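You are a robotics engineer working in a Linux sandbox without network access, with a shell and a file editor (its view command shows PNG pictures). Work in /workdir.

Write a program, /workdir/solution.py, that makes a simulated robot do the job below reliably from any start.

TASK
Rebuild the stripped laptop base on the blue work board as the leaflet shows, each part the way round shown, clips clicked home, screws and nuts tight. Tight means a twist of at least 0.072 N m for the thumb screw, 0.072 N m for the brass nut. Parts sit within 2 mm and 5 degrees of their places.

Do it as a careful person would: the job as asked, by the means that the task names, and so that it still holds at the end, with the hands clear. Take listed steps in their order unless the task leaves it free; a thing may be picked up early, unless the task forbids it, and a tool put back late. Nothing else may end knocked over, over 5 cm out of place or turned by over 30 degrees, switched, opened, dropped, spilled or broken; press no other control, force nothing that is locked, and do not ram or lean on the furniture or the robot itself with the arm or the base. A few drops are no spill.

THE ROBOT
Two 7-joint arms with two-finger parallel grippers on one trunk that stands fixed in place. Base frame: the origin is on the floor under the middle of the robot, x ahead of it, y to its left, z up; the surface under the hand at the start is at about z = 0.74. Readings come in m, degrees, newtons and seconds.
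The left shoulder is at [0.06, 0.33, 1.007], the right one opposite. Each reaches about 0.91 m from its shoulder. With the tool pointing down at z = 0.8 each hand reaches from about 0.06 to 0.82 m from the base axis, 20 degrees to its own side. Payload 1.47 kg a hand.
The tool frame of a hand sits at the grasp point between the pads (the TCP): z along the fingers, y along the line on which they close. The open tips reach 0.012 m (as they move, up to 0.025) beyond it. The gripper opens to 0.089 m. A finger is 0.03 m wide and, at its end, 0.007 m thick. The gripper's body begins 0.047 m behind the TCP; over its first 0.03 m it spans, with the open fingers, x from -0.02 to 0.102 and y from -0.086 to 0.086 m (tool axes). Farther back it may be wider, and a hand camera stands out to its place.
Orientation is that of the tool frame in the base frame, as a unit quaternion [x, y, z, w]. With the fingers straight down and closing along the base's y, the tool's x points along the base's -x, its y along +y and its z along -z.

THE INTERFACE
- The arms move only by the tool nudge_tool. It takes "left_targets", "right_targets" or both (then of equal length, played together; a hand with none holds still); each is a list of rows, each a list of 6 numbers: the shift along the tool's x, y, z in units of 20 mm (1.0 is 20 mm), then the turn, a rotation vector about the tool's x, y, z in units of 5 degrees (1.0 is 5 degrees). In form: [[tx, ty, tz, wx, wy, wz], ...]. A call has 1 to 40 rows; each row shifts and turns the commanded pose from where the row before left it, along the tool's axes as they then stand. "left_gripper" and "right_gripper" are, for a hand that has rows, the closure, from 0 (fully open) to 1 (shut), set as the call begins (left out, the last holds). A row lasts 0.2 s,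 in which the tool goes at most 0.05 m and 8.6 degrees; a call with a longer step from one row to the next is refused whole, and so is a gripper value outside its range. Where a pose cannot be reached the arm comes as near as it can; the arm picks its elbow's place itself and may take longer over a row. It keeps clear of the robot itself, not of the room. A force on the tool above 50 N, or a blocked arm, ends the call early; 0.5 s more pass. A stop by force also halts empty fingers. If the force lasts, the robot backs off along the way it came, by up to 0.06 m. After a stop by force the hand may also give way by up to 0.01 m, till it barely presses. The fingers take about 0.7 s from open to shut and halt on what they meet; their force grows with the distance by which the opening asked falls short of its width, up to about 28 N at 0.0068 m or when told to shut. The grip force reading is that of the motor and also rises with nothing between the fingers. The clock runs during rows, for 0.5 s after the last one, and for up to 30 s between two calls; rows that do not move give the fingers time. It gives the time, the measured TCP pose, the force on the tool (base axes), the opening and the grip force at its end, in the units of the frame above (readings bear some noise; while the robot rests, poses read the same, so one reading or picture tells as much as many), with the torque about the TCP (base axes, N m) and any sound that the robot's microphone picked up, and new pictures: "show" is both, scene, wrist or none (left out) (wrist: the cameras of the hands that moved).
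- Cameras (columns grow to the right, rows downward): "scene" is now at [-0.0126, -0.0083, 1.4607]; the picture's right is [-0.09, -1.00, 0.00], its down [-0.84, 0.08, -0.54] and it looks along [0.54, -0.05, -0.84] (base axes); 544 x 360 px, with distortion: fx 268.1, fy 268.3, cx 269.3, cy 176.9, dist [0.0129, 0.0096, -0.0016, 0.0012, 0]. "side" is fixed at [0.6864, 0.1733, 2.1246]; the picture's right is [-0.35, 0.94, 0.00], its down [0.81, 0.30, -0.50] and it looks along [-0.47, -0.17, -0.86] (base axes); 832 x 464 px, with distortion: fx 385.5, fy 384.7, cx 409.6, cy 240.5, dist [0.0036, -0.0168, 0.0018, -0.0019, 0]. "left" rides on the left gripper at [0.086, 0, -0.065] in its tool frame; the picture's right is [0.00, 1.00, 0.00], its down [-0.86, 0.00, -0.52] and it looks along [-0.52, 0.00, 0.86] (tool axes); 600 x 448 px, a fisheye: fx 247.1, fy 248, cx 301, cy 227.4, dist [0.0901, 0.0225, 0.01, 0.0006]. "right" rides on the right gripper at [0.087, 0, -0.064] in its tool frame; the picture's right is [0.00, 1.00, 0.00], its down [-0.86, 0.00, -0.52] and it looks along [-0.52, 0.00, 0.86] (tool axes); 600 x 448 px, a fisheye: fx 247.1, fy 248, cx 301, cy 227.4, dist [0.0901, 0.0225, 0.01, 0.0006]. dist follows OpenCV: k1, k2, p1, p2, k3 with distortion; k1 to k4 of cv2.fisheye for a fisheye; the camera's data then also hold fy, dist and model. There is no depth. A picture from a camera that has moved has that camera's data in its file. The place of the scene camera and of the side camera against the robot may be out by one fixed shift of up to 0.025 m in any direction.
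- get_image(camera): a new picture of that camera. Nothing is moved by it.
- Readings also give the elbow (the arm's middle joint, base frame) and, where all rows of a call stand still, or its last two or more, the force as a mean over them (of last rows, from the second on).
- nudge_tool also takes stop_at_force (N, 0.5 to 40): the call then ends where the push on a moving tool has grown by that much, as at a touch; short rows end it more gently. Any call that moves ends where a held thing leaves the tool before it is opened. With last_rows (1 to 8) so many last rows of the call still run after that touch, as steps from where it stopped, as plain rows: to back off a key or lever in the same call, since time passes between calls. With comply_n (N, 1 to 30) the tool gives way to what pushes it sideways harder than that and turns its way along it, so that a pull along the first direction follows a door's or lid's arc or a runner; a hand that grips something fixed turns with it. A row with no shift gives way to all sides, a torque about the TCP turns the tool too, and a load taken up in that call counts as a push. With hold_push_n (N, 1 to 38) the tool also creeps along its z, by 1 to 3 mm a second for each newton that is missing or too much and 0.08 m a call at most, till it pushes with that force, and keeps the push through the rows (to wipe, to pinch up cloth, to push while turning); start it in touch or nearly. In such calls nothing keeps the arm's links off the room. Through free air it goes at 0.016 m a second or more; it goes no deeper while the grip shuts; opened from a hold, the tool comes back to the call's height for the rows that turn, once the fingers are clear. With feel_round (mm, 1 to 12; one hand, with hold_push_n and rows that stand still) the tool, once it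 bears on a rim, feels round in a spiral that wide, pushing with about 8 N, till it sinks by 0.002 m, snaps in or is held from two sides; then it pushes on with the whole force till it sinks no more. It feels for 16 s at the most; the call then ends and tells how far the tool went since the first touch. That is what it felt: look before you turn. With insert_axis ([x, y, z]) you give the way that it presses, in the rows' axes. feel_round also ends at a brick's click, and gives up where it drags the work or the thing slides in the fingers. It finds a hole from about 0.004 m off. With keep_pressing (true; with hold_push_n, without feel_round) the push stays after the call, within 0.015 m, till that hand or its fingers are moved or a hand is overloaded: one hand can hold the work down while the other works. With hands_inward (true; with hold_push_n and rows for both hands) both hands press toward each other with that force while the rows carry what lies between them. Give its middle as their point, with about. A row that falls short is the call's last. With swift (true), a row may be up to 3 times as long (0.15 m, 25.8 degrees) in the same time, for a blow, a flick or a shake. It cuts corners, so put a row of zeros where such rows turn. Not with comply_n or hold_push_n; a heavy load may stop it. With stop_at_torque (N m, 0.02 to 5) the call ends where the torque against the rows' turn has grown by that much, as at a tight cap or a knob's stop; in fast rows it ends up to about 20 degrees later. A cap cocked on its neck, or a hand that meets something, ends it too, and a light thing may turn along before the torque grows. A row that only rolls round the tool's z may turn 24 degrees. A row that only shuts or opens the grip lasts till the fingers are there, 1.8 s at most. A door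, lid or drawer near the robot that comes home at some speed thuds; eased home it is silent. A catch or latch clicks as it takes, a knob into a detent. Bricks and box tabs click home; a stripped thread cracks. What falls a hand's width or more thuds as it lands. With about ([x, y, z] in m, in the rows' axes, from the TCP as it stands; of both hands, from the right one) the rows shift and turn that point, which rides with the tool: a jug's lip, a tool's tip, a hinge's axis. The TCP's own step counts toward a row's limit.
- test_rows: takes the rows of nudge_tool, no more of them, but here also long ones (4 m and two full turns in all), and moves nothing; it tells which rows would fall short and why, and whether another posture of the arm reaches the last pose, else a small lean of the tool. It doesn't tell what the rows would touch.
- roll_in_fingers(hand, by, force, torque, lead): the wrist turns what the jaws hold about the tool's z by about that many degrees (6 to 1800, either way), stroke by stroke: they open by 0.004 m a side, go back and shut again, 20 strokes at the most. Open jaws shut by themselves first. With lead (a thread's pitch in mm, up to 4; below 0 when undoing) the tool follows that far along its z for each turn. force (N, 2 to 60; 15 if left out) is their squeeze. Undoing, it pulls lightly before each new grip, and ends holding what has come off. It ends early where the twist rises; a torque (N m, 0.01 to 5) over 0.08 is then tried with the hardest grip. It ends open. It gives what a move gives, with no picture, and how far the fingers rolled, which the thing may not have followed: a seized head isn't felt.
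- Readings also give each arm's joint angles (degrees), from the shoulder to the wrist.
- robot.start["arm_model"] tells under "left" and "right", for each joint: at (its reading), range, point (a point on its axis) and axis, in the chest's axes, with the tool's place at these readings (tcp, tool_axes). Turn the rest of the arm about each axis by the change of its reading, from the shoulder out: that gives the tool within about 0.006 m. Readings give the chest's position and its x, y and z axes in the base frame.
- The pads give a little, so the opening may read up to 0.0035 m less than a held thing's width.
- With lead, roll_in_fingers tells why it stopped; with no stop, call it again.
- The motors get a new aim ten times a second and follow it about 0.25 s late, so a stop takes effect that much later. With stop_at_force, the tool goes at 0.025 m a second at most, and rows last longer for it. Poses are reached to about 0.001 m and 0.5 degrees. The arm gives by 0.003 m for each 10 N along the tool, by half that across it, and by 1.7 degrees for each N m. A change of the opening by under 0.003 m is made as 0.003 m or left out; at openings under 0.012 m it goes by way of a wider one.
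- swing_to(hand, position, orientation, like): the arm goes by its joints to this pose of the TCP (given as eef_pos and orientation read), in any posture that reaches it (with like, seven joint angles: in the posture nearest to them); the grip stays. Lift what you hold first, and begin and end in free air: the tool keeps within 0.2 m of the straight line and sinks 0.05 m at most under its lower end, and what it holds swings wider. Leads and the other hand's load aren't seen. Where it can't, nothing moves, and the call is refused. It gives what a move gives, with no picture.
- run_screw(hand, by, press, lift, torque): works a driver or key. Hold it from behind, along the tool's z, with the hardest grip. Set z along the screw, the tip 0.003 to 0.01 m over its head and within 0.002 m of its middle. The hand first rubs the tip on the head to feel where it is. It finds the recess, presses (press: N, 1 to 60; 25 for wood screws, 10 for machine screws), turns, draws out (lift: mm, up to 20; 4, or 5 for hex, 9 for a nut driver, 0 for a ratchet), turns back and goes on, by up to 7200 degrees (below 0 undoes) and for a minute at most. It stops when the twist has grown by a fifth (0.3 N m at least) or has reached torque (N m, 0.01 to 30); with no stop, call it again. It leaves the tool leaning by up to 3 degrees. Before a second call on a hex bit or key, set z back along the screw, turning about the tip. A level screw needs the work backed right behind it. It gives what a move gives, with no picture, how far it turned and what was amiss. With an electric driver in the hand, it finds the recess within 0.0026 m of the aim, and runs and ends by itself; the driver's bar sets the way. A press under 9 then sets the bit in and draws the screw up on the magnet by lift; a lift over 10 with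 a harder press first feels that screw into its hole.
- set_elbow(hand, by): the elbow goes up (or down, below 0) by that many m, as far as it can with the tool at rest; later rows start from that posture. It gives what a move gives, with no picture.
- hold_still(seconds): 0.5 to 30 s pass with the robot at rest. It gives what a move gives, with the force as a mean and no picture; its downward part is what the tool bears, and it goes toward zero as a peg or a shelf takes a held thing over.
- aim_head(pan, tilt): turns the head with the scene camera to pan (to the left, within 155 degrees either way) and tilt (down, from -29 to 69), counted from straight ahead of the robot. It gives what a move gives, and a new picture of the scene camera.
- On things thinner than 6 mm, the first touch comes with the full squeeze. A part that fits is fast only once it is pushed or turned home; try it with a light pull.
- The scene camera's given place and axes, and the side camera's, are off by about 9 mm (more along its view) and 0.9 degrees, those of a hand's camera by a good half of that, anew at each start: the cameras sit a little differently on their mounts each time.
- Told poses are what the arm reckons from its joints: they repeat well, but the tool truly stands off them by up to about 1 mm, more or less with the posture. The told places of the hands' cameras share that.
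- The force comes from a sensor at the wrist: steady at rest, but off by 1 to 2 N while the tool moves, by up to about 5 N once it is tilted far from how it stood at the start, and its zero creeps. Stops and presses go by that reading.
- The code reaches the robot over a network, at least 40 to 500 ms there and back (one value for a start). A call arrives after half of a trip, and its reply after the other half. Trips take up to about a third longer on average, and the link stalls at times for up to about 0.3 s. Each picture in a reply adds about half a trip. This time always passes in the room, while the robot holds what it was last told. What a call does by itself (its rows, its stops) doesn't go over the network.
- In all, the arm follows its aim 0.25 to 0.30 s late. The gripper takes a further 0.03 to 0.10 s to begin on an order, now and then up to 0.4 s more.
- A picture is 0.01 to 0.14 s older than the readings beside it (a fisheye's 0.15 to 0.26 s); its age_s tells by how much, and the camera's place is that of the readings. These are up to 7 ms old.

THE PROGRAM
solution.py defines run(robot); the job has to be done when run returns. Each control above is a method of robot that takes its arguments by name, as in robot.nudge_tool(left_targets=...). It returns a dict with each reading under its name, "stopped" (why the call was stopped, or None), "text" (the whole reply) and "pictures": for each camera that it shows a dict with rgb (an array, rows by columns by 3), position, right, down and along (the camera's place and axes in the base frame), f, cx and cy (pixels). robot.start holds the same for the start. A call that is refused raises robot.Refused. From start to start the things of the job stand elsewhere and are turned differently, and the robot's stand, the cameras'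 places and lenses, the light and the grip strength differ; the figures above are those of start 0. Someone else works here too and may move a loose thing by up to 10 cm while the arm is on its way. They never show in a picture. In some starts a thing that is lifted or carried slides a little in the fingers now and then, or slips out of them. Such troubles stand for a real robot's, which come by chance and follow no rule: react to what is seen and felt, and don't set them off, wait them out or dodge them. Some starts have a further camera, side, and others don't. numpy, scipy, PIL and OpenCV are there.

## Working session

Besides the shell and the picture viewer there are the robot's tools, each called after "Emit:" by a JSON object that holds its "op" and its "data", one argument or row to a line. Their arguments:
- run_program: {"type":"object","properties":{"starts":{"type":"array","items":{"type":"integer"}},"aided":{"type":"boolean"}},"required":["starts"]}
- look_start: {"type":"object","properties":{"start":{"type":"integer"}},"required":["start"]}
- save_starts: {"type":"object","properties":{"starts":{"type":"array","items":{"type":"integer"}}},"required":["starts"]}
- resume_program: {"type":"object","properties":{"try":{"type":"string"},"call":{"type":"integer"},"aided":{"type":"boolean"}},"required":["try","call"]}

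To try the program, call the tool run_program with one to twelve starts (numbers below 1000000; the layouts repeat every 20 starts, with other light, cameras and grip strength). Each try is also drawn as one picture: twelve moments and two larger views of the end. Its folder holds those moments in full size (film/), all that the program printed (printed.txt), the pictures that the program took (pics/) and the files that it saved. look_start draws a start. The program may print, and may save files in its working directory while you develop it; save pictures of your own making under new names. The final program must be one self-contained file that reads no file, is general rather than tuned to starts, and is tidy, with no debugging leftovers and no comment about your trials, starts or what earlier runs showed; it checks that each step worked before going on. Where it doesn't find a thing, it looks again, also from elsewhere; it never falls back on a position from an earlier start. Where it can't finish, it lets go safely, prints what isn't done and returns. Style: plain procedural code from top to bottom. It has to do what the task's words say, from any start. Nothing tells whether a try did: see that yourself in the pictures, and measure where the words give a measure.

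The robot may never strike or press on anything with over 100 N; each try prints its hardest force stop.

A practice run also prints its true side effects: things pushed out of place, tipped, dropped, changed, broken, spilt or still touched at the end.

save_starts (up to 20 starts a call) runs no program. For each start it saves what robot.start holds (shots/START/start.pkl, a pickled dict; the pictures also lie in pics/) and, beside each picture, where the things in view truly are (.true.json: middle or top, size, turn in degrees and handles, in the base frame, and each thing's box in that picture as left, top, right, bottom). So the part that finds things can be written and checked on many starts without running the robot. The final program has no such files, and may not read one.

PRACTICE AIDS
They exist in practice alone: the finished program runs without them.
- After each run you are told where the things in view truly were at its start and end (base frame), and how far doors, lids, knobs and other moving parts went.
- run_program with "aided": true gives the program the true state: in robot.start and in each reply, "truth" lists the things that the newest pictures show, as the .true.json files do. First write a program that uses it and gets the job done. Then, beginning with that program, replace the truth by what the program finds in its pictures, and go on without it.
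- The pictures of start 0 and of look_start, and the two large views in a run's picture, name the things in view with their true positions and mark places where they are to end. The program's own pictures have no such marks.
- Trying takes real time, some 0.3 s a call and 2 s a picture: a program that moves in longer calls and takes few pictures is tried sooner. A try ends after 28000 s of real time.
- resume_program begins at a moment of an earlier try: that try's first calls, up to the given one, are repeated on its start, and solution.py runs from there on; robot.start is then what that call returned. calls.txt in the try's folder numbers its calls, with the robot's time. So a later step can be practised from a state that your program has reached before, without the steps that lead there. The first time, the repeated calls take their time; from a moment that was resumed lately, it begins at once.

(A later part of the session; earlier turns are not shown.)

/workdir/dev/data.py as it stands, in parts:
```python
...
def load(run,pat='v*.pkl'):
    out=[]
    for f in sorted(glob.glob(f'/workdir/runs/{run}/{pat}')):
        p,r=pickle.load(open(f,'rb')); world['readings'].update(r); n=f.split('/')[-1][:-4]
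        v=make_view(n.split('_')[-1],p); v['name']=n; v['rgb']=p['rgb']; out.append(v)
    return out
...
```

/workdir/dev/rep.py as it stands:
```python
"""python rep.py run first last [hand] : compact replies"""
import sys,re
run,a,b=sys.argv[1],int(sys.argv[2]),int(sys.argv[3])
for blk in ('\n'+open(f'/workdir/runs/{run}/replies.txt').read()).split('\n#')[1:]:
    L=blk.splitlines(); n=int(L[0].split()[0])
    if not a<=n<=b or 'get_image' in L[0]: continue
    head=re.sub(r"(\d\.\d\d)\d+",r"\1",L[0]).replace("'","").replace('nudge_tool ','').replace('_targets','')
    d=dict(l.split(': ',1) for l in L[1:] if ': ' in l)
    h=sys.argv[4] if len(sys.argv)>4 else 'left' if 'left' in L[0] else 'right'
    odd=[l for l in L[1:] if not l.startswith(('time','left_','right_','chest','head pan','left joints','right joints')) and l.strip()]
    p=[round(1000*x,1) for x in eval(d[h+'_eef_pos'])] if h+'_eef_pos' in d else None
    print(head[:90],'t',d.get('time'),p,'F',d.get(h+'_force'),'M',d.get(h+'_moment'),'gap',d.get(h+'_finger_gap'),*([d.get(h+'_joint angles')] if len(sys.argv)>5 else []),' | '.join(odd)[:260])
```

```bash
cd /workdir/runs; cut -c1-230 011_start9/log.txt | grep -v -e "STATE" -e "in hand" | awk '/STEP 13/{p=1} p' | head -90
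```

```text
 135 p048  396.2 STEP 13 nut
 137 p049  402.2 examined nut 1 4.80 [[ 333.19 -424.79  744.13] r[ 113.2   23.  -115.5]] level 4.25 [[ 334.19 -424.31  744.25] r[ 114.2   23.8 -114.1]] [4.2, 4.6, 4.6]
 137 p049  402.2 plan right tip [[-21.3    0.28  20.2 ] r[126.9  -0.8 126.9]] 21.67 9.47 0.37
 139 p050  405.1 examined nut 2 3.91 [[ 328.36 -432.04  746.53] r[-75.2  69.   72.1]] level 3.80 [[ 328.42 -431.85  746.12] r[-72.9  67.1  73.5]] [3.7, 3.8, 3.9]
 139 p050  405.1 plan right tip [[-21.3    0.27  20.2 ] r[126.9  -0.8 126.9]] 16.17 39.05 0.48
 141 p051  414.3 examined nut 3 4.35 [[ 323.11 -427.95  745.24] r[-12.7  92.6  12.3]] level 4.43 [[ 323.65 -428.44  744.72] r[-16.5  88.9  16.8]] [3.7, 4.3, 4.4]
 141 p051  414.3 plan right pass on [[-21.3    0.13  -5.  ] r[127.1  -0.4 127.1]] 21.67 25.78 0.60
 143 p052  419.7 examined nut 4 4.10 [[ 332.89 -424.59  744.82] r[ 113.6   21.9 -116.1]] level 4.07 [[ 332.94 -424.58  744.92] r[ 115.1   22.  -114.9]] [3.4, 3.9, 4.0]
 143 p052  419.7 plan right tip [[-21.3   -0.34  20.2 ] r[-126.8   -1.  -126.8]] 21.67 1.98 0.50
 145 p053  427.8 examined nut 5 3.93 [[ 332.85 -424.7   744.64] r[ 113.1   21.  -116.6]] level 3.90 [[ 332.91 -424.67  744.83] r[ 115.4   21.  -115.1]] [3.8, 3.9, 3.9]
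 145 p053  427.8 plan right tip [[-21.3   -0.13  20.2 ] r[-127.1   -0.4 -127.1]] 21.67 0.01 0.37
 147 p053  432.8 down -0.33 [0.05 0.2  0.33] 22.10 [-0.2 -0.4  0. ]
 148 p053  434.0 shut [[ 0.14 -0.13 -0.23] r[-0.   0.1 -0. ]] 11.20 [-0.3 -0.5  0. ] 18.6
 151 p054  441.4    !! nudge_tool right hand out of reach, approached as far as the arm can: row 23 (row 23: the arm would meet the robot's body; short by 0.005 m and 7.0 degrees)
 152 p054  443.2    !! nudge_tool right hand out of reach, approached as far as the arm can: row 5 (row 5: the arm would meet the robot's body; short by 0.004 m and 1.0 degrees)
 152 p054  443.2 laid [ -4.64 -12.95  49.13] [-0.1 -0.2  0.2]
 154 p054  445.4    !! nudge_tool right hand out of reach, approached as far as the arm can: row 1 (row 1: the arm would meet the robot's body; short by 0.007 m and 0.0 degrees)
 155 p054  447.0    !! nudge_tool right hand out of reach, approached as far as the arm can: row 1 (row 1: the arm would meet the robot's body; short by 0.013 m and 0.0 degrees)
 156 p055  447.0 examined nut 1 4.75 [[ 358.88 -313.45  752.46] r[-110.5   28.4  111.6]] level 5.14 [[ 359.56 -313.25  752.51] r[-114.2   24.   114.2]] [4.3, 4.3, 4.8]
 156 p055  447.0 plan right tip [[  0.  -21.3  20.2] r[-69.3 -69.3 -69.3]] 21.67 1.83 0.65
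 157 p055  449.1    !! nudge_tool right hand out of reach, approached as far as the arm can: row 1 (row 1: the arm would meet the robot's body; short by 0.013 m and 0.0 degrees)
 158 p056  449.1 examined nut 2 5.09 [[ 359.43 -312.89  743.22] r[-73.6 -49.4  54.7]] level 5.48 [[ 359.74 -312.88  743.26] r[-78.  -53.6  53.8]] [4.6, 4.7, 5.1]
 158 p056  449.1 plan right tip [[ -0.21 -21.3   20.2 ] r[-69.7 -69.  -69.7]] 21.67 86.05 0.68
 159 p056  451.1    !! nudge_tool right hand out of reach, approached as far as the arm can: row 1 (row 1: the arm would meet the robot's body; short by 0.013 m and 0.0 degrees)
 160 p057  451.1 examined nut 3 5.46 [[ 350.77 -311.7   728.65] r[ 9.2 98.4 -9.7]] level 6.13 [[ 350.36 -309.69  728.05] r[ 12.7  89.4 -14.7]] [4.8, 4.9, 5.5]
 160 p057  451.1 plan right tip [[-0.43 21.3  20.2 ] r[ 70.1 -68.7  70.1]] 21.67 143.17 0.86
 161 p057  453.3    !! nudge_tool right hand out of reach, approached as far as the arm can: row 1 (row 1: the arm would meet the robot's body; short by 0.013 m and 0.0 degrees)
 162 p058  453.3 examined nut 4 5.66 [[ 360.21 -313.91  719.91] r[-114.8   22.8  115. ]] level 5.84 [[ 359.9  -313.47  721.48] r[-116.6   20.2  116.5]] [4.6, 4.7, 5.0]
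 162 p058  453.3 plan right tip [[ -0.21 -21.3   20.2 ] r[-69.7 -69.  -69.7]] 21.67 148.16 0.92
 163 p058  455.9    !! nudge_tool right hand out of reach, approached as far as the arm can: row 1 (row 1: the arm would meet the robot's body; short by 0.013 m and 0.0 degrees)
 164 p059  455.9 examined nut 5 5.16 [[ 355.78 -313.15  713.03] r[-0.4  0.4  0.9]] level 5.16 [[ 355.75 -313.22  714.37] r[-0.  0.  1.]] [5.0, 5.1, 5.2]
 164 p059  455.9 plan right put [[ 0.    0.   29.43] r[155.9 -90.    0. ]] 21.40 145.70 0.60
 165 p059  458.8    !! nudge_tool right hand out of reach, approached as far as the arm can: row 1 (row 1: the arm would meet the robot's body; short by 0.013 m and 0.0 degrees)
 167 p060  460.7    !! nudge_tool right hand out of reach, approached as far as the arm can: row 1 (row 1: the arm would meet the robot's body; short by 0.013 m and 0.0 degrees)
 169 p061  462.1    !! nudge_tool right hand out of reach, approached as far as the arm can: row 1 (row 1: the arm would meet the robot's body; short by 0.013 m and 0.0 degrees)
 171 p062  463.6    !! nudge_tool right hand out of reach, approached as far as the arm can: row 1 (row 1: the arm would meet the robot's body; short by 0.013 m and 0.0 degrees)
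 173 p063  465.0    !! nudge_tool right hand out of reach, approached as far as the arm can: row 1 (row 1: the arm would meet the robot's body; short by 0.013 m and 0.0 degrees)
 174 p064  465.0 found nut [[ 349.51 -309.22  746.47] r[ 16.7  93.7 -15.3]] 4.96
 175 p064  467.2    !! nudge_tool right hand out of reach, approached as far as the arm can: row 1 (row 1: the arm would meet the robot's body; short by 0.013 m and 0.0 degrees)
 176 p065  467.2 examined nut 1 5.16 [[ 359.03 -312.75  745.58] r[-116.1   20.7  116.4]] level 5.44 [[ 359.69 -312.89  745.58] r[-117.    19.6  117. ]] [4.2, 4.5, 5.0]
 176 p065  467.2 plan right tip [[-21.3   -0.26  20.2 ] r[-126.9   -0.8 -126.9]] 21.67 68.97 0.70
 177 p065  469.4    !! nudge_tool right hand out of reach, approached as far as the arm can: row 1 (row 1: the arm would meet the robot's body; short by 0.013 m and 0.0 degrees)
 178 p066  469.4 examined nut 2 5.30 [[ 359.54 -312.55  736.46] r[-112.9   18.   120.1]] level 5.82 [[ 359.82 -312.61  736.07] r[-116.9   18.7  116.7]] [4.8, 5.1, 5.2]
 178 p066  469.4 plan right tip [[-21.3   -0.05  20.2 ] r[-127.2   -0.1 -127.2]] 21.67 130.51 0.82
 179 p066  471.4    !! nudge_tool right hand out of reach, approached as far as the arm can: row 1 (row 1: the arm would meet the robot's body; short by 0.013 m and 0.0 degrees)
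 180 p067  471.4 examined nut 3 5.28 [[ 350.46 -309.86  732.42] r[ 22.2  96.  -20. ]] level 6.30 [[ 350.29 -309.91  731.2 ] r[ 15.4  89.1 -16.1]] [5.1, 5.2, 5.2]
 180 p067  471.4 plan right tip [[-21.3   -0.17  20.2 ] r[-127.1   -0.5 -127.1]] 21.67 135.72 0.94
 181 p067  473.6    !! nudge_tool right hand out of reach, approached as far as the arm can: row 1 (row 1: the arm would meet the robot's body; short by 0.013 m and 0.0 degrees)
 182 p068  473.6 examined nut 4 5.57 [[ 351.33 -309.51  727.08] r[ 15.9  96.3 -14.3]] level 6.14 [[ 350.44 -309.91  726.94] r[ 15.1  89.1 -15.3]] [4.9, 4.9, 5.2]
 182 p068  473.6 plan right tip [[-21.3    0.05  20.2 ] r[127.2  -0.1 127.2]] 21.67 146.58 0.80
 183 p068  476.1    !! nudge_tool right hand out of reach, approached as far as the arm can: row 1 (row 1: the arm would meet the robot's body; short by 0.013 m and 0.0 degrees)
 184 p069  476.1 examined nut 5 5.25 [[ 355.66 -313.32  713.97] r[ -0.1   0.7 -13.9]] level 5.06 [[ 355.74 -313.16  714.86] r[ -0.   -0.  -14.3]] [4.9, 5.1, 5.1]
 184 p069  476.1 plan right put [[ 0.    0.   29.43] r[155.9 -90.    0. ]] 21.40 145.13 0.60
 185 p069  478.9    !! nudge_tool right hand out of reach, approached as far as the arm can: row 1 (row 1: the arm would meet the robot's body; short by 0.013 m and 0.0 degrees)
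 187 p070  480.8    !! nudge_tool right hand out of reach, approached as far as the arm can: row 1 (row 1: the arm would meet the robot's body; short by 0.013 m and 0.0 degrees)
 189 p071  482.2    !! nudge_tool right hand out of reach, approached as far as the arm can: row 1 (row 1: the arm would meet the robot's body; short by 0.013 m and 0.0 degrees)
 191 p072  483.7    !! nudge_tool right hand out of reach, approached as far as the arm can: row 1 (row 1: the arm would meet the robot's body; short by 0.013 m and 0.0 degrees)
 193 p073  485.1    !! nudge_tool right hand out of reach, approached as far as the arm can: row 1 (row 1: the arm would meet the robot's body; short by 0.013 m and 0.0 degrees)
 194 p074  485.1 found nut [[ 354.59 -312.18  736.85] r[ -0.2   0.5 -29.8]] 4.44
 195 p074  487.5    !! nudge_tool right hand out of reach, approached as far as the arm can: row 1 (row 1: the arm would meet the robot's body; short by 0.013 m and 0.0 degrees)
 196 p075  487.5 examined nut 1 5.37 [[ 350.03 -309.33  743.01] r[ 15.3  89.6 -15.2]] level 5.56 [[ 350.46 -309.44  742.95] r[ 15.6  89.  -15.6]] [4.6, 4.7, 5.1]
 196 p075  487.5 plan right tip [[ -0.99 -21.28  20.2 ] r[-71.2 -68.  -71.2]] 21.66 119.09 0.72
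 197 p075  489.6    !! nudge_tool right hand out of reach, approached as far as the arm can: row 1 (row 1: the arm would meet the robot's body; short by 0.013 m and 0.0 degrees)
 198 p076  489.6 examined nut 2 5.12 [[ 355.54 -312.92  721.06] r[ 0.6  0.3 -0.7]] level 5.33 [[ 355.54 -312.91  720.89] r[ 0.  -0.  -0.7]] [4.9, 5.0, 5.1]
 198 p076  489.6 plan right put [[ 0.    0.   29.43] r[ 90.  155.9   0. ]] 21.40 138.63 0.63
 199 p076  491.7    !! nudge_tool right hand out of reach, approached as far as the arm can: row 1 (row 1: the arm would meet the robot's body; short by 0.013 m and 0.0 degrees)
 200 p077  491.7 examined nut 3 6.04 [[ 360.32 -312.64  725.49] r[-119.6   20.4  114.1]] level 6.11 [[ 360.12 -312.57  725.91] r[-117.    19.5  116.9]] [5.0, 5.2, 5.3]
 200 p077  491.7 plan right tip [[-0.  21.3 20.2] r[ 69.3 -69.3  69.3]] 21.67 143.60 0.89
 201 p077  493.9    !! nudge_tool right hand out of reach, approached as far as the arm can: row 1 (row 1: the arm would meet the robot's body; short by 0.013 m and 0.0 degrees)
 202 p078  493.9 examined nut 4 5.73 [[ 351.54 -309.29  722.76] r[ 20.5  96.2 -17.2]] level 5.83 [[ 350.81 -309.11  723.02] r[ 16.2  88.9 -15.5]] [5.0, 5.1, 5.2]
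 202 p078  493.9 plan right tip [[  0.21 -21.3   20.2 ] r[-68.9 -69.6 -68.9]] 21.67 147.91 0.83
 203 p078  496.5    !! nudge_tool right hand out of reach, approached as far as the arm can: row 1 (row 1: the arm would meet the robot's body; short by 0.013 m and 0.0 degrees)
 204 p079  496.5 examined nut 5 5.71 [[ 351.25 -309.76  726.84] r[-62.9  90.3 -79.8]] level 6.19 [[ 350.45 -309.98  727.01] r[-59.2  83.2 -83.4]] [4.9, 5.1, 5.1]
 204 p079  496.5 plan right tip [[  0.  -21.3  20.2] r[-69.3 -69.3 -69.3]] 21.67 146.36 0.87
 205 p079  499.2    !! nudge_tool right hand out of reach, approached as far as the arm can: row 1 (row 1: the arm would meet the robot's body; short by 0.013 m and 0.0 degrees)
 207 p080  501.2    !! nudge_tool right hand out of reach, approached as far as the arm can: row 1 (row 1: the arm would meet the robot's body; short by 0.013 m and 0.0 degrees)
 209 p081  502.6    !! nudge_tool right hand out of reach, approached as far as the arm can: row 1 (row 1: the arm would meet the robot's body; short by 0.013 m and 0.0 degrees)
 211 p082  504.0    !! nudge_tool right hand out of reach, approached as far as the arm can: row 1 (row 1: the arm would meet the robot's body; short by 0.013 m and 0.0 degrees)
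 213 p083  505.4    !! nudge_tool right hand out of reach, approached as far as the arm can: row 1 (row 1: the arm would meet the robot's body; short by 0.013 m and 0.0 degrees)
 214 p084  505.4 found nut [[ 354.57 -311.78  738.04] r[  0.1   0.9 -69.1]] 4.44
 215 p084  507.9    !! nudge_tool right hand out of reach, approached as far as the arm can: row 1 (row 1: the arm would meet the robot's body; short by 0.013 m and 0.0 degrees)
 216 p085  507.9 examined nut 1 5.23 [[ 359.36 -312.87  744.08] r[-115.4   21.2  116.4]] level 5.53 [[ 359.74 -312.91  744.11] r[-116.4   20.5  116.4]] [4.4, 4.5, 5.1]
 216 p085  507.9 plan right tip [[-0.38 21.3  20.2 ] r[ 70.  -68.8  70. ]] 21.67 74.61 0.74
 217 p085  510.1    !! nudge_tool right hand out of reach, approached as far as the arm can: row 1 (row 1: the arm would meet the robot's body; short by 0.013 m and 0.0 degrees)
 218 p086  510.1 examined nut 2 5.22 [[ 355.43 -312.84  721.92] r[ 0.5 -0.1  0.2]] level 5.10 [[ 355.5  -312.94  721.57] r[0.  0.  0.2]] [4.8, 4.9, 5.2]
 218 p086  510.1 plan right put [[ 0.    0.   29.43] r[ 90.  155.9   0. ]] 21.40 137.29 0.61
 219 p086  512.2    !! nudge_tool right hand out of reach, approached as far as the arm can: row 1 (row 1: the arm would meet the robot's body; short by 0.013 m and 0.0 degrees)
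 220 p087  512.2 examined nut 3 5.91 [[ 350.97 -310.71  720.83] r[ 14.9  97.5 -13.3]] level 6.00 [[ 350.5  -310.12  721.32] r[ 14.2  89.2 -14.6]] [4.9, 5.0, 5.5]
 220 p087  512.2 plan right tip [[  0.  -21.3  20.2] r[-69.3 -69.3 -69.3]] 21.67 147.89 0.87
 221 p087  514.4    !! nudge_tool right hand out of reach, approached as far as the arm can: row 1 (row 1: the arm would meet the robot's body; short by 0.013 m and 0.0 degrees)
```

```bash
cd /workdir/runs; python ../dev/rep.py 011_start4 67 73 left j | cut -c1-330; grep -A12 "^#68" 011_start4/replies.txt | grep elbow; python - <<'E'
import pickle,numpy as np
np.set_printoptions(precision=3,suppress=True)
s=pickle.load(open('/workdir/shots/0/start.pkl','rb'))
for h in ('left','right'):
    m=s['arm_model'][h]
    for k,v in m.items(): print(h,k,np.array(v).tolist())
E
```

```text
67 {left: 3} t 138.6 [209.3, 189.7, 779.6] F [0.1, 0.1, -0.3] M [-0.02, 0.02, -0.01] gap 0.014 [96.4, -76.2, -79.3, 174.9, -78.0, 77.2, -88.7] 
68 {left: 25} t 144.2 [377.2, -295.5, 808.3] F [-0.3, -0.1, -0.4] M [-0.02, 0.01, 0.02] gap 0.014 [175.4, -111.6, -94.8, 106.8, -165.4, 46.6, 60.9] the left forearm leant on something, up to 40 N | stops so far: 1 | stopped in row 25 (left hand): the arm was blocked (forearm on something outside); the commanded pose is now the m
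69 {left: 8, stop_at_force: 4} t 145.2 [379.2, -295.9, 810.4] F [-0.2, 0.0, 0.0] M [0.01, 0.03, 0.0] gap 0.014 [175.5, -111.7, -94.5, 106.6, -165.8, 46.7, 60.7] the left forearm leant on something, up to 32 N | stops so far: 2 | stopped in row 3 (left hand): the arm was blocked (forearm on something outside); the commanded pose 
70 {left: 1, left_gripper: 0.79} t 146.2 [380.5, -296.3, 811.2] F [0.0, 0.0, -0.2] M [-0.02, 0.03, -0.03] gap 0.018 [175.6, -111.8, -94.5, 106.5, -166.2, 46.6, 60.7] the left forearm leant on something, up to 25 N | stops so far: 2
71 {left: 5} t 147.9 [369.7, -276.0, 819.1] F [-0.3, -0.2, -0.3] M [-0.01, 0.02, 0.03] gap 0.018 [172.3, -105.4, -97.8, 112.3, -165.1, 47.6, 66.7] the left forearm leant on something, up to 21 N | stops so far: 2
72 {left: 2} t 148.9 [369.8, -276.1, 902.4] F [-0.2, 0.0, 0.1] M [0.02, 0.03, 0.0] gap 0.018 [172.5, -94.6, -91.8, 115.6, -152.6, 50.4, 66.4] stops so far: 2
left_elbow: [0.3339, 0.299, 0.895]
left at [27.37, 0.78, 6.86, 107.59, -0.1, 71.63, -145.78]
left range [[-175.0, 175.0], [-116.0, 118.0], [-175.0, 175.0], [-3.0, 181.0], [-175.0, 175.0], [-95.0, 178.0], [-175.0, 175.0]]
left point [[0.06, 0.33, 0.0], [0.06, 0.33, 0.0], [0.0635, 0.3282, 0.293], [0.1069, 0.2986, 0.2923], [0.3958, 0.102, 0.2579], [0.3958, 0.102, 0.2579], [0.4587, 0.0592, 0.161]]
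left axis [[0.0, 0.0, -1.0], [0.4597, 0.8881, 0.0], [-0.012, 0.0062, -0.9999], [0.5625, 0.8268, -0.0016], [-0.7844, 0.5343, 0.315], [0.563, 0.8265, 0.0], [-0.0001, 0.0001, 1.0]]
left slides [False, False, False, False, False, False, False]
left tcp [0.4587, 0.0592, 0.0112]
left tool_axes [[-1.0, 0.0007, -0.0001], [0.0007, 1.0, -0.0001], [0.0001, -0.0001, -1.0]]
right at [-61.6, -29.89, 41.98, 124.58, 19.84, 79.21, 152.48]
right range [[-175.0, 175.0], [-116.0, 118.0], [-175.0, 175.0], [-3.0, 181.0], [-175.0, 175.0], [-95.0, 178.0], [-175.0, 175.0]]
right point [[0.06, -0.33, 0.0], [0.06, -0.33, 0.0], [-0.0095, -0.2015, 0.254], [0.0375, -0.2146, 0.2735], [0.3602, -0.353, 0.281], [0.3602, -0.353, 0.281], [0.4276, -0.3881, 0.184]]
right axis [[0.0, 0.0, 1.0], [0.8796, 0.4757, 0.0], [-0.2371, 0.4384, 0.8669], [0.3781, 0.8637, -0.3334], [0.8713, -0.4537, -0.187], [0.4618, 0.887, 0.0], [0.0002, -0.0001, -1.0]]
right slides [False, False, False, False, False, False, False]
right tcp [0.4277, -0.3881, 0.0342]
right tool_axes [[-1.0, -0.0002, -0.0002], [-0.0002, 1.0, -0.0001], [0.0002, -0.0001, -1.0]]
```

View /workdir/runs/011_start4/film.png

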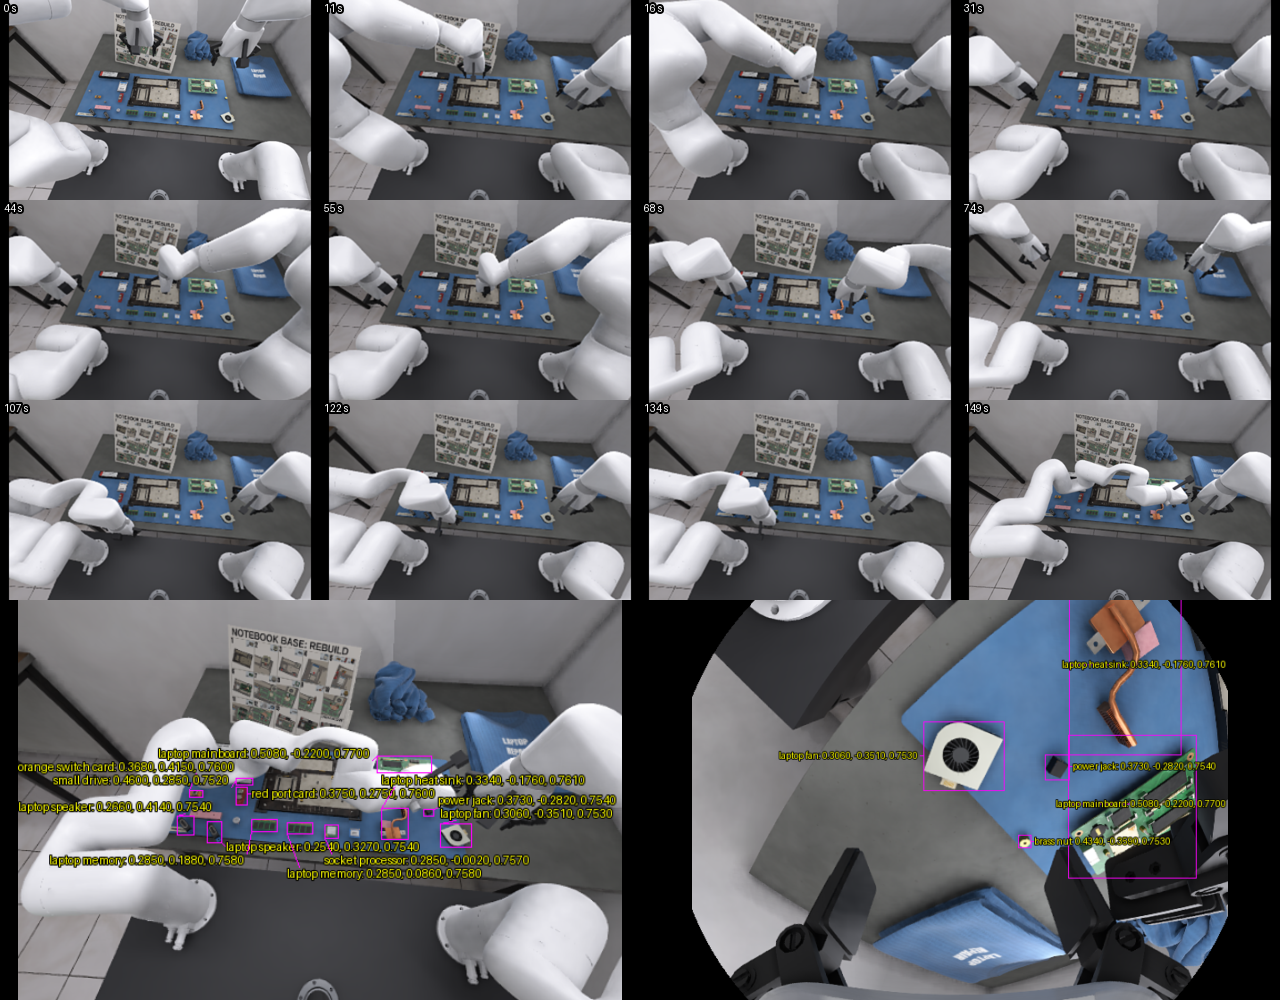

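```bash
cd /workdir/dev; wc -l p*.py; cat mk.sh build.sh mkrun.py; cat p1_geom.py p4_robot.py
```

```text
   94 p1_geom.py
  199 p2_models.py
   31 p2b_colour.py
   31 p2c_tones.py
  152 p3_fit.py
  139 p4_robot.py
  248 p5_look.py
   33 p6_calib.py
  195 p7_plan.py
  176 p8_about.py
  299 p9_handle.py
 1597 total
cd /workdir/dev; cat p1_geom.py p2_models.py p2b_colour.py p2c_tones.py p3_fit.py $(ls p[4-9]*.py 2>/dev/null) > core.py
cd /workdir/dev; sh mk.sh; cat core.py devhead.py $1 > ../solution.py; python -c "import ast;ast.parse(open('../solution.py').read())"; python -m pyflakes ../solution.py 2>/dev/null
"""python mkrun.py 'plan dict' [states: L=path ...] -> e_run.py"""
import sys,pickle,zlib,base64
plans=sys.argv[1]; states={}
for a in sys.argv[2:]:
    L,p=a.split('='); st=pickle.load(open('/workdir/runs/'+p,'rb'))
    st['dev']={k:st['dev'][k] for k in ('calls','pics')}
    if 'stock' in p and L.endswith('f'): st['dev']={'calls':0,'pics':0}; st['fresh']=True; st['aims']={}
    states[int(L.rstrip('f'))]=base64.b64encode(zlib.compress(pickle.dumps(st))).decode()
open('/workdir/dev/e_run.py','w').write(f'''STATES={states!r}
PLANS={plans}
def run(robot):
    L = list(STATES)[0] if len(PLANS) == 1 and STATES else layout(robot)
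    begin(robot, STATES.get(L)); world["layout"] = L
    try:
        if L not in STATES:
            take_stock(); save_state("stock")
        elif world.pop("fresh", None):
            if not any(t["name"] == "support" for t in world["things"]): world["things"] += [pad_under(t) for t in world["things"] if t["name"] in RESTS]
            for hand in HANDS: ease_posture(hand, overlooking(hand, on_base(-160, 400 * side_of(hand), 0), 200))
        for i in PLANS[L]:
            if isinstance(i, str): exec(i); continue
            note("STEP", i, STEPS[i][0]); ok = do_step(STEPS[i]); save_state(i)
            if not ok: print("FAILED", i, STEPS[i][0])
    except Exception:
        traceback.print_exc()
''')
"""Rebuilds the stripped laptop base, part by part, in the order of the leaflet."""
import itertools
import math

import cv2
import numpy as np
from scipy.optimize import least_squares
from scipy.spatial.transform import Rotation

# Lengths are in mm and angles in degrees; metres appear only in the talk with the robot.
# A pose is a 4 x 4 matrix. A part's own frame has its origin under the part's middle and
# the axes that the laptop base has when the part is fitted: x to the back, y to the left.


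# ---------------------------------------------------------------- poses and cameras

def shift(x=0.0, y=0.0, z=0.0):
    pose = np.eye(4)
    pose[:3, 3] = x, y, z
    return pose


def spin(vector):
    pose = np.eye(4)
    pose[:3, :3] = Rotation.from_rotvec(vector, degrees=True).as_matrix()
    return pose


def turn(axis, angle):
    return spin(np.eye(3)["xyz".index(axis)] * angle)


def inverse(pose):
    return np.linalg.inv(pose)


def carry(pose, points):
    return np.asarray(points, float) @ pose[:3, :3].T + pose[:3, 3]


def unit(vectors):
    return vectors / (np.linalg.norm(vectors, axis=-1, keepdims=True) + 1e-12)


def rotation_of(pose):
    return Rotation.from_matrix(pose[:3, :3]).as_rotvec(degrees=True)


def yaw_of(pose):
    return math.degrees(math.atan2(pose[1, 0] - pose[0, 1], pose[0, 0] + pose[1, 1]))


def tilt_of(pose):
    return math.degrees(math.acos(np.clip(pose[2, 2], -1, 1)))


def close(first, second, distance, angle):
    off = inverse(first) @ second
    return np.linalg.norm(off[:3, 3]) <= distance and np.linalg.norm(rotation_of(off)) <= angle


def frame(origin, z, x):
    """A pose with its z along a direction and its x as near as can be to another."""
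    pose = shift(*origin)
    y = unit(np.cross(z, x))
    pose[:3, :3] = np.array([np.cross(y, unit(z)), y, unit(z)]).T
    return pose


def wrap(angle, period=360.0):
    return (angle + period / 2) % period - period / 2


def project(view, points):
    """Pixels at which a view shows points that are given in the robot's frame."""
    q = (np.asarray(points, float) - view["pose"][:3, 3]) @ view["pose"][:3, :3]
    k = view["dist"]
    if view["model"] == "fisheye":
        radius = np.hypot(q[..., 0], q[..., 1]) + 1e-9
        angle = np.arctan2(radius, q[..., 2])
        a2 = angle * angle
        scale = angle * (1 + a2 * (k[0] + a2 * (k[1] + a2 * (k[2] + a2 * k[3])))) / radius
    else:
        depth = np.maximum(q[..., 2], 1e-3)
        r2 = np.minimum((q[..., 0] ** 2 + q[..., 1] ** 2) / depth ** 2, 4.0)
        scale = (1 + r2 * (k[0] + r2 * k[1])) / depth
    return np.stack([q[..., 0] * scale * view["f"] + view["cx"], q[..., 1] * scale * view["fy"] + view["cy"]], -1)


def sample(image, pixels):
    pixels = pixels.astype(np.float32)
    return cv2.remap(image, pixels[..., 0], pixels[..., 1], cv2.INTER_LINEAR, borderMode=cv2.BORDER_REPLICATE)


# ---------------------------------------------------------------- moving the hands

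HANDS = ("left", "right")
DOWN = np.diag([-1.0, 1.0, -1.0, 1.0])
FULL_GAP = 88.8
REACH = 712.0
STILL = [0.0] * 6

world = {}


def ask(control, **arguments):
    reply = getattr(world["robot"], control)(**arguments)
    world["readings"].update(reply)
    world["clicks"] += "snap" in reply["text"] or "click" in reply["text"]
    return reply


def side_of(hand):
    return 1 if hand == "left" else -1


def other_hand(hand):
    return HANDS[1 - HANDS.index(hand)]


def reading(hand, name):
    return np.array(world["readings"][f"{hand}_{name}"], float)


def tool_pose(hand):
    pose = shift(*1000 * reading(hand, "eef_pos"))
    pose[:3, :3] = Rotation.from_quat(reading(hand, "orientation")).as_matrix()
    return pose


def gap_of(hand):
    return 1000 * float(reading(hand, "finger_gap"))


def tip_length(gap):
    """How far the fingertips reach beyond the tool's point; they swing on an arc as they close."""
    return math.sqrt(54.5 ** 2 - (gap / 2 - 8.5) ** 2) - 29


def fingers(gap, margin=0.0):
    """The two fingers as solids in the tool's frame: pad, backing and link."""
    solids = []
    for half_width, inner, outer, behind, length in ((15, 0, 7, 0, 40), (11, 7, 14, 17, 43), (20, 3, 48, 45, 50)):
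        end = tip_length(gap) - behind + margin
        for side in (1, -1):
            y0, y1 = sorted([side * (gap / 2 + inner - margin), side * (gap / 2 + outer + margin)])
            solids.append(box(-half_width - margin, half_width + margin, y0, y1, end - length, end, "black"))
    return solids


def from_shoulder(hand, point):
    """Distance and bearing of a point from a hand's shoulder, seen from above."""
    x, y = np.array(point[:2]) - 1000 * np.array(world["readings"]["arm_model"][hand]["point"][0][:2])
    return math.hypot(x, y), math.degrees(math.atan2(y, x))


def wrist_angle(hand, pose):
    """The turn of the wrist that a pose needs, from 0 to 360; the wrist cannot pass from one end to the other."""
    return (yaw_of(pose @ DOWN) - from_shoulder(hand, pose[:3, 3])[1]) % 360


def present_wrist_angle(hand):
    joint = reading(hand, "joint angles")[6]
    by_joint = 180 + side_of(hand) * joint
    return by_joint + wrap(wrist_angle(hand, tool_pose(hand)) - by_joint)


def upright(hand, point, wrist):
    """The tool pointing down at a point, with the wrist at the given angle."""
    return shift(*point) @ turn("z", wrist + from_shoulder(hand, point)[1]) @ DOWN


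def aim_of(hand):
    """The pose that the motors aim at. Rows count from it, and the tool stands within a millimetre of it."""
    tool = tool_pose(hand)
    aim = world["aims"].get(hand, tool)
    return aim if close(aim, tool, 1.4, 1.5) else tool


def rows_through(hand, stops, stride):
    """Rows that take a hand from where it is through the given poses, turning the way that its wrist allows."""
    poses, wrist, rows = [aim_of(hand)], present_wrist_angle(hand), []
    for stop in stops:
        start = poses[-1]
        yaws = [yaw_of(pose @ DOWN) for pose in (start, stop)]
        leans = [rotation_of(turn("z", -yaw) @ pose @ DOWN) for yaw, pose in zip(yaws, (start, stop))]
        swing = from_shoulder(hand, stop[:3, 3])[1] - from_shoulder(hand, start[:3, 3])[1]
        twist = wrap(yaws[1] - yaws[0])
        if abs(wrist + twist - swing - 180) > max(192, abs(wrist - 180) + 8):
            twist -= math.copysign(360, wrist + twist - swing - 180)
        wrist += twist - swing
        way = stop[:3, 3] - start[:3, 3]
        count = math.ceil(max(np.linalg.norm(way) / stride, math.hypot(twist, np.linalg.norm(leans[1] - leans[0])) / 8.2, 1))
        for share in np.arange(1, count + 1) / count:
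            poses.append(shift(*start[:3, 3] + share * way) @ turn("z", yaws[0] + share * twist)
                         @ spin(leans[0] + share * (leans[1] - leans[0])) @ DOWN)
    for before, after in zip(poses, poses[1:]):
        step = inverse(before) @ after
        rows.append(np.r_[step[:3, 3] / 20, rotation_of(step) / 5].tolist())
    return rows


def closure(gap):
    return float(np.clip(1 - gap / FULL_GAP, 0, 1))


def move(paths, gaps=None, stride=45.0, rest=0, **options):
    """Takes each hand through its list of poses, then rests for some rows. Returns the last reply."""
    rows = {hand: rows_through(hand, stops, stride) for hand, stops in paths.items()}
    count = max(len(r) for r in rows.values()) + rest
    options.update({f"{hand}_gripper": closure(gap) for hand, gap in (gaps or {}).items()})
    for first in range(0, count, 40):
        reply = ask("nudge_tool", **{f"{hand}_targets": (r + [STILL] * count)[first:min(first + 40, count)] for hand, r in rows.items()}, **options)
        if reply["stopped"]:
            break
    for hand, stops in paths.items():
        off = inverse(stops[-1]) @ tool_pose(hand)
        world["aims"][hand] = stops[-1] @ shift(*off[:3, 3] * [0.25, 0.25, 1 if reply["stopped"] else 0.25]) @ spin(0.25 * rotation_of(off))
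    return reply


def set_gap(hand, gap):
    return ask("nudge_tool", **{f"{hand}_targets": [STILL], f"{hand}_gripper": closure(gap)})


def ease_posture(hand, pose):
    """Goes to a pose in free air with the elbow above the line from shoulder to hand."""
    side = side_of(hand)
    like = [-side * from_shoulder(hand, pose[:3, 3])[1], 5, 0, 110, 0, 65, side * (wrist_angle(hand, pose) - 180)]
    ask("swing_to", hand=hand, position=(pose[:3, 3] / 1000).tolist(), orientation=Rotation.from_matrix(pose[:3, :3]).as_quat().tolist(), like=like)
    world["aims"][hand] = pose
```

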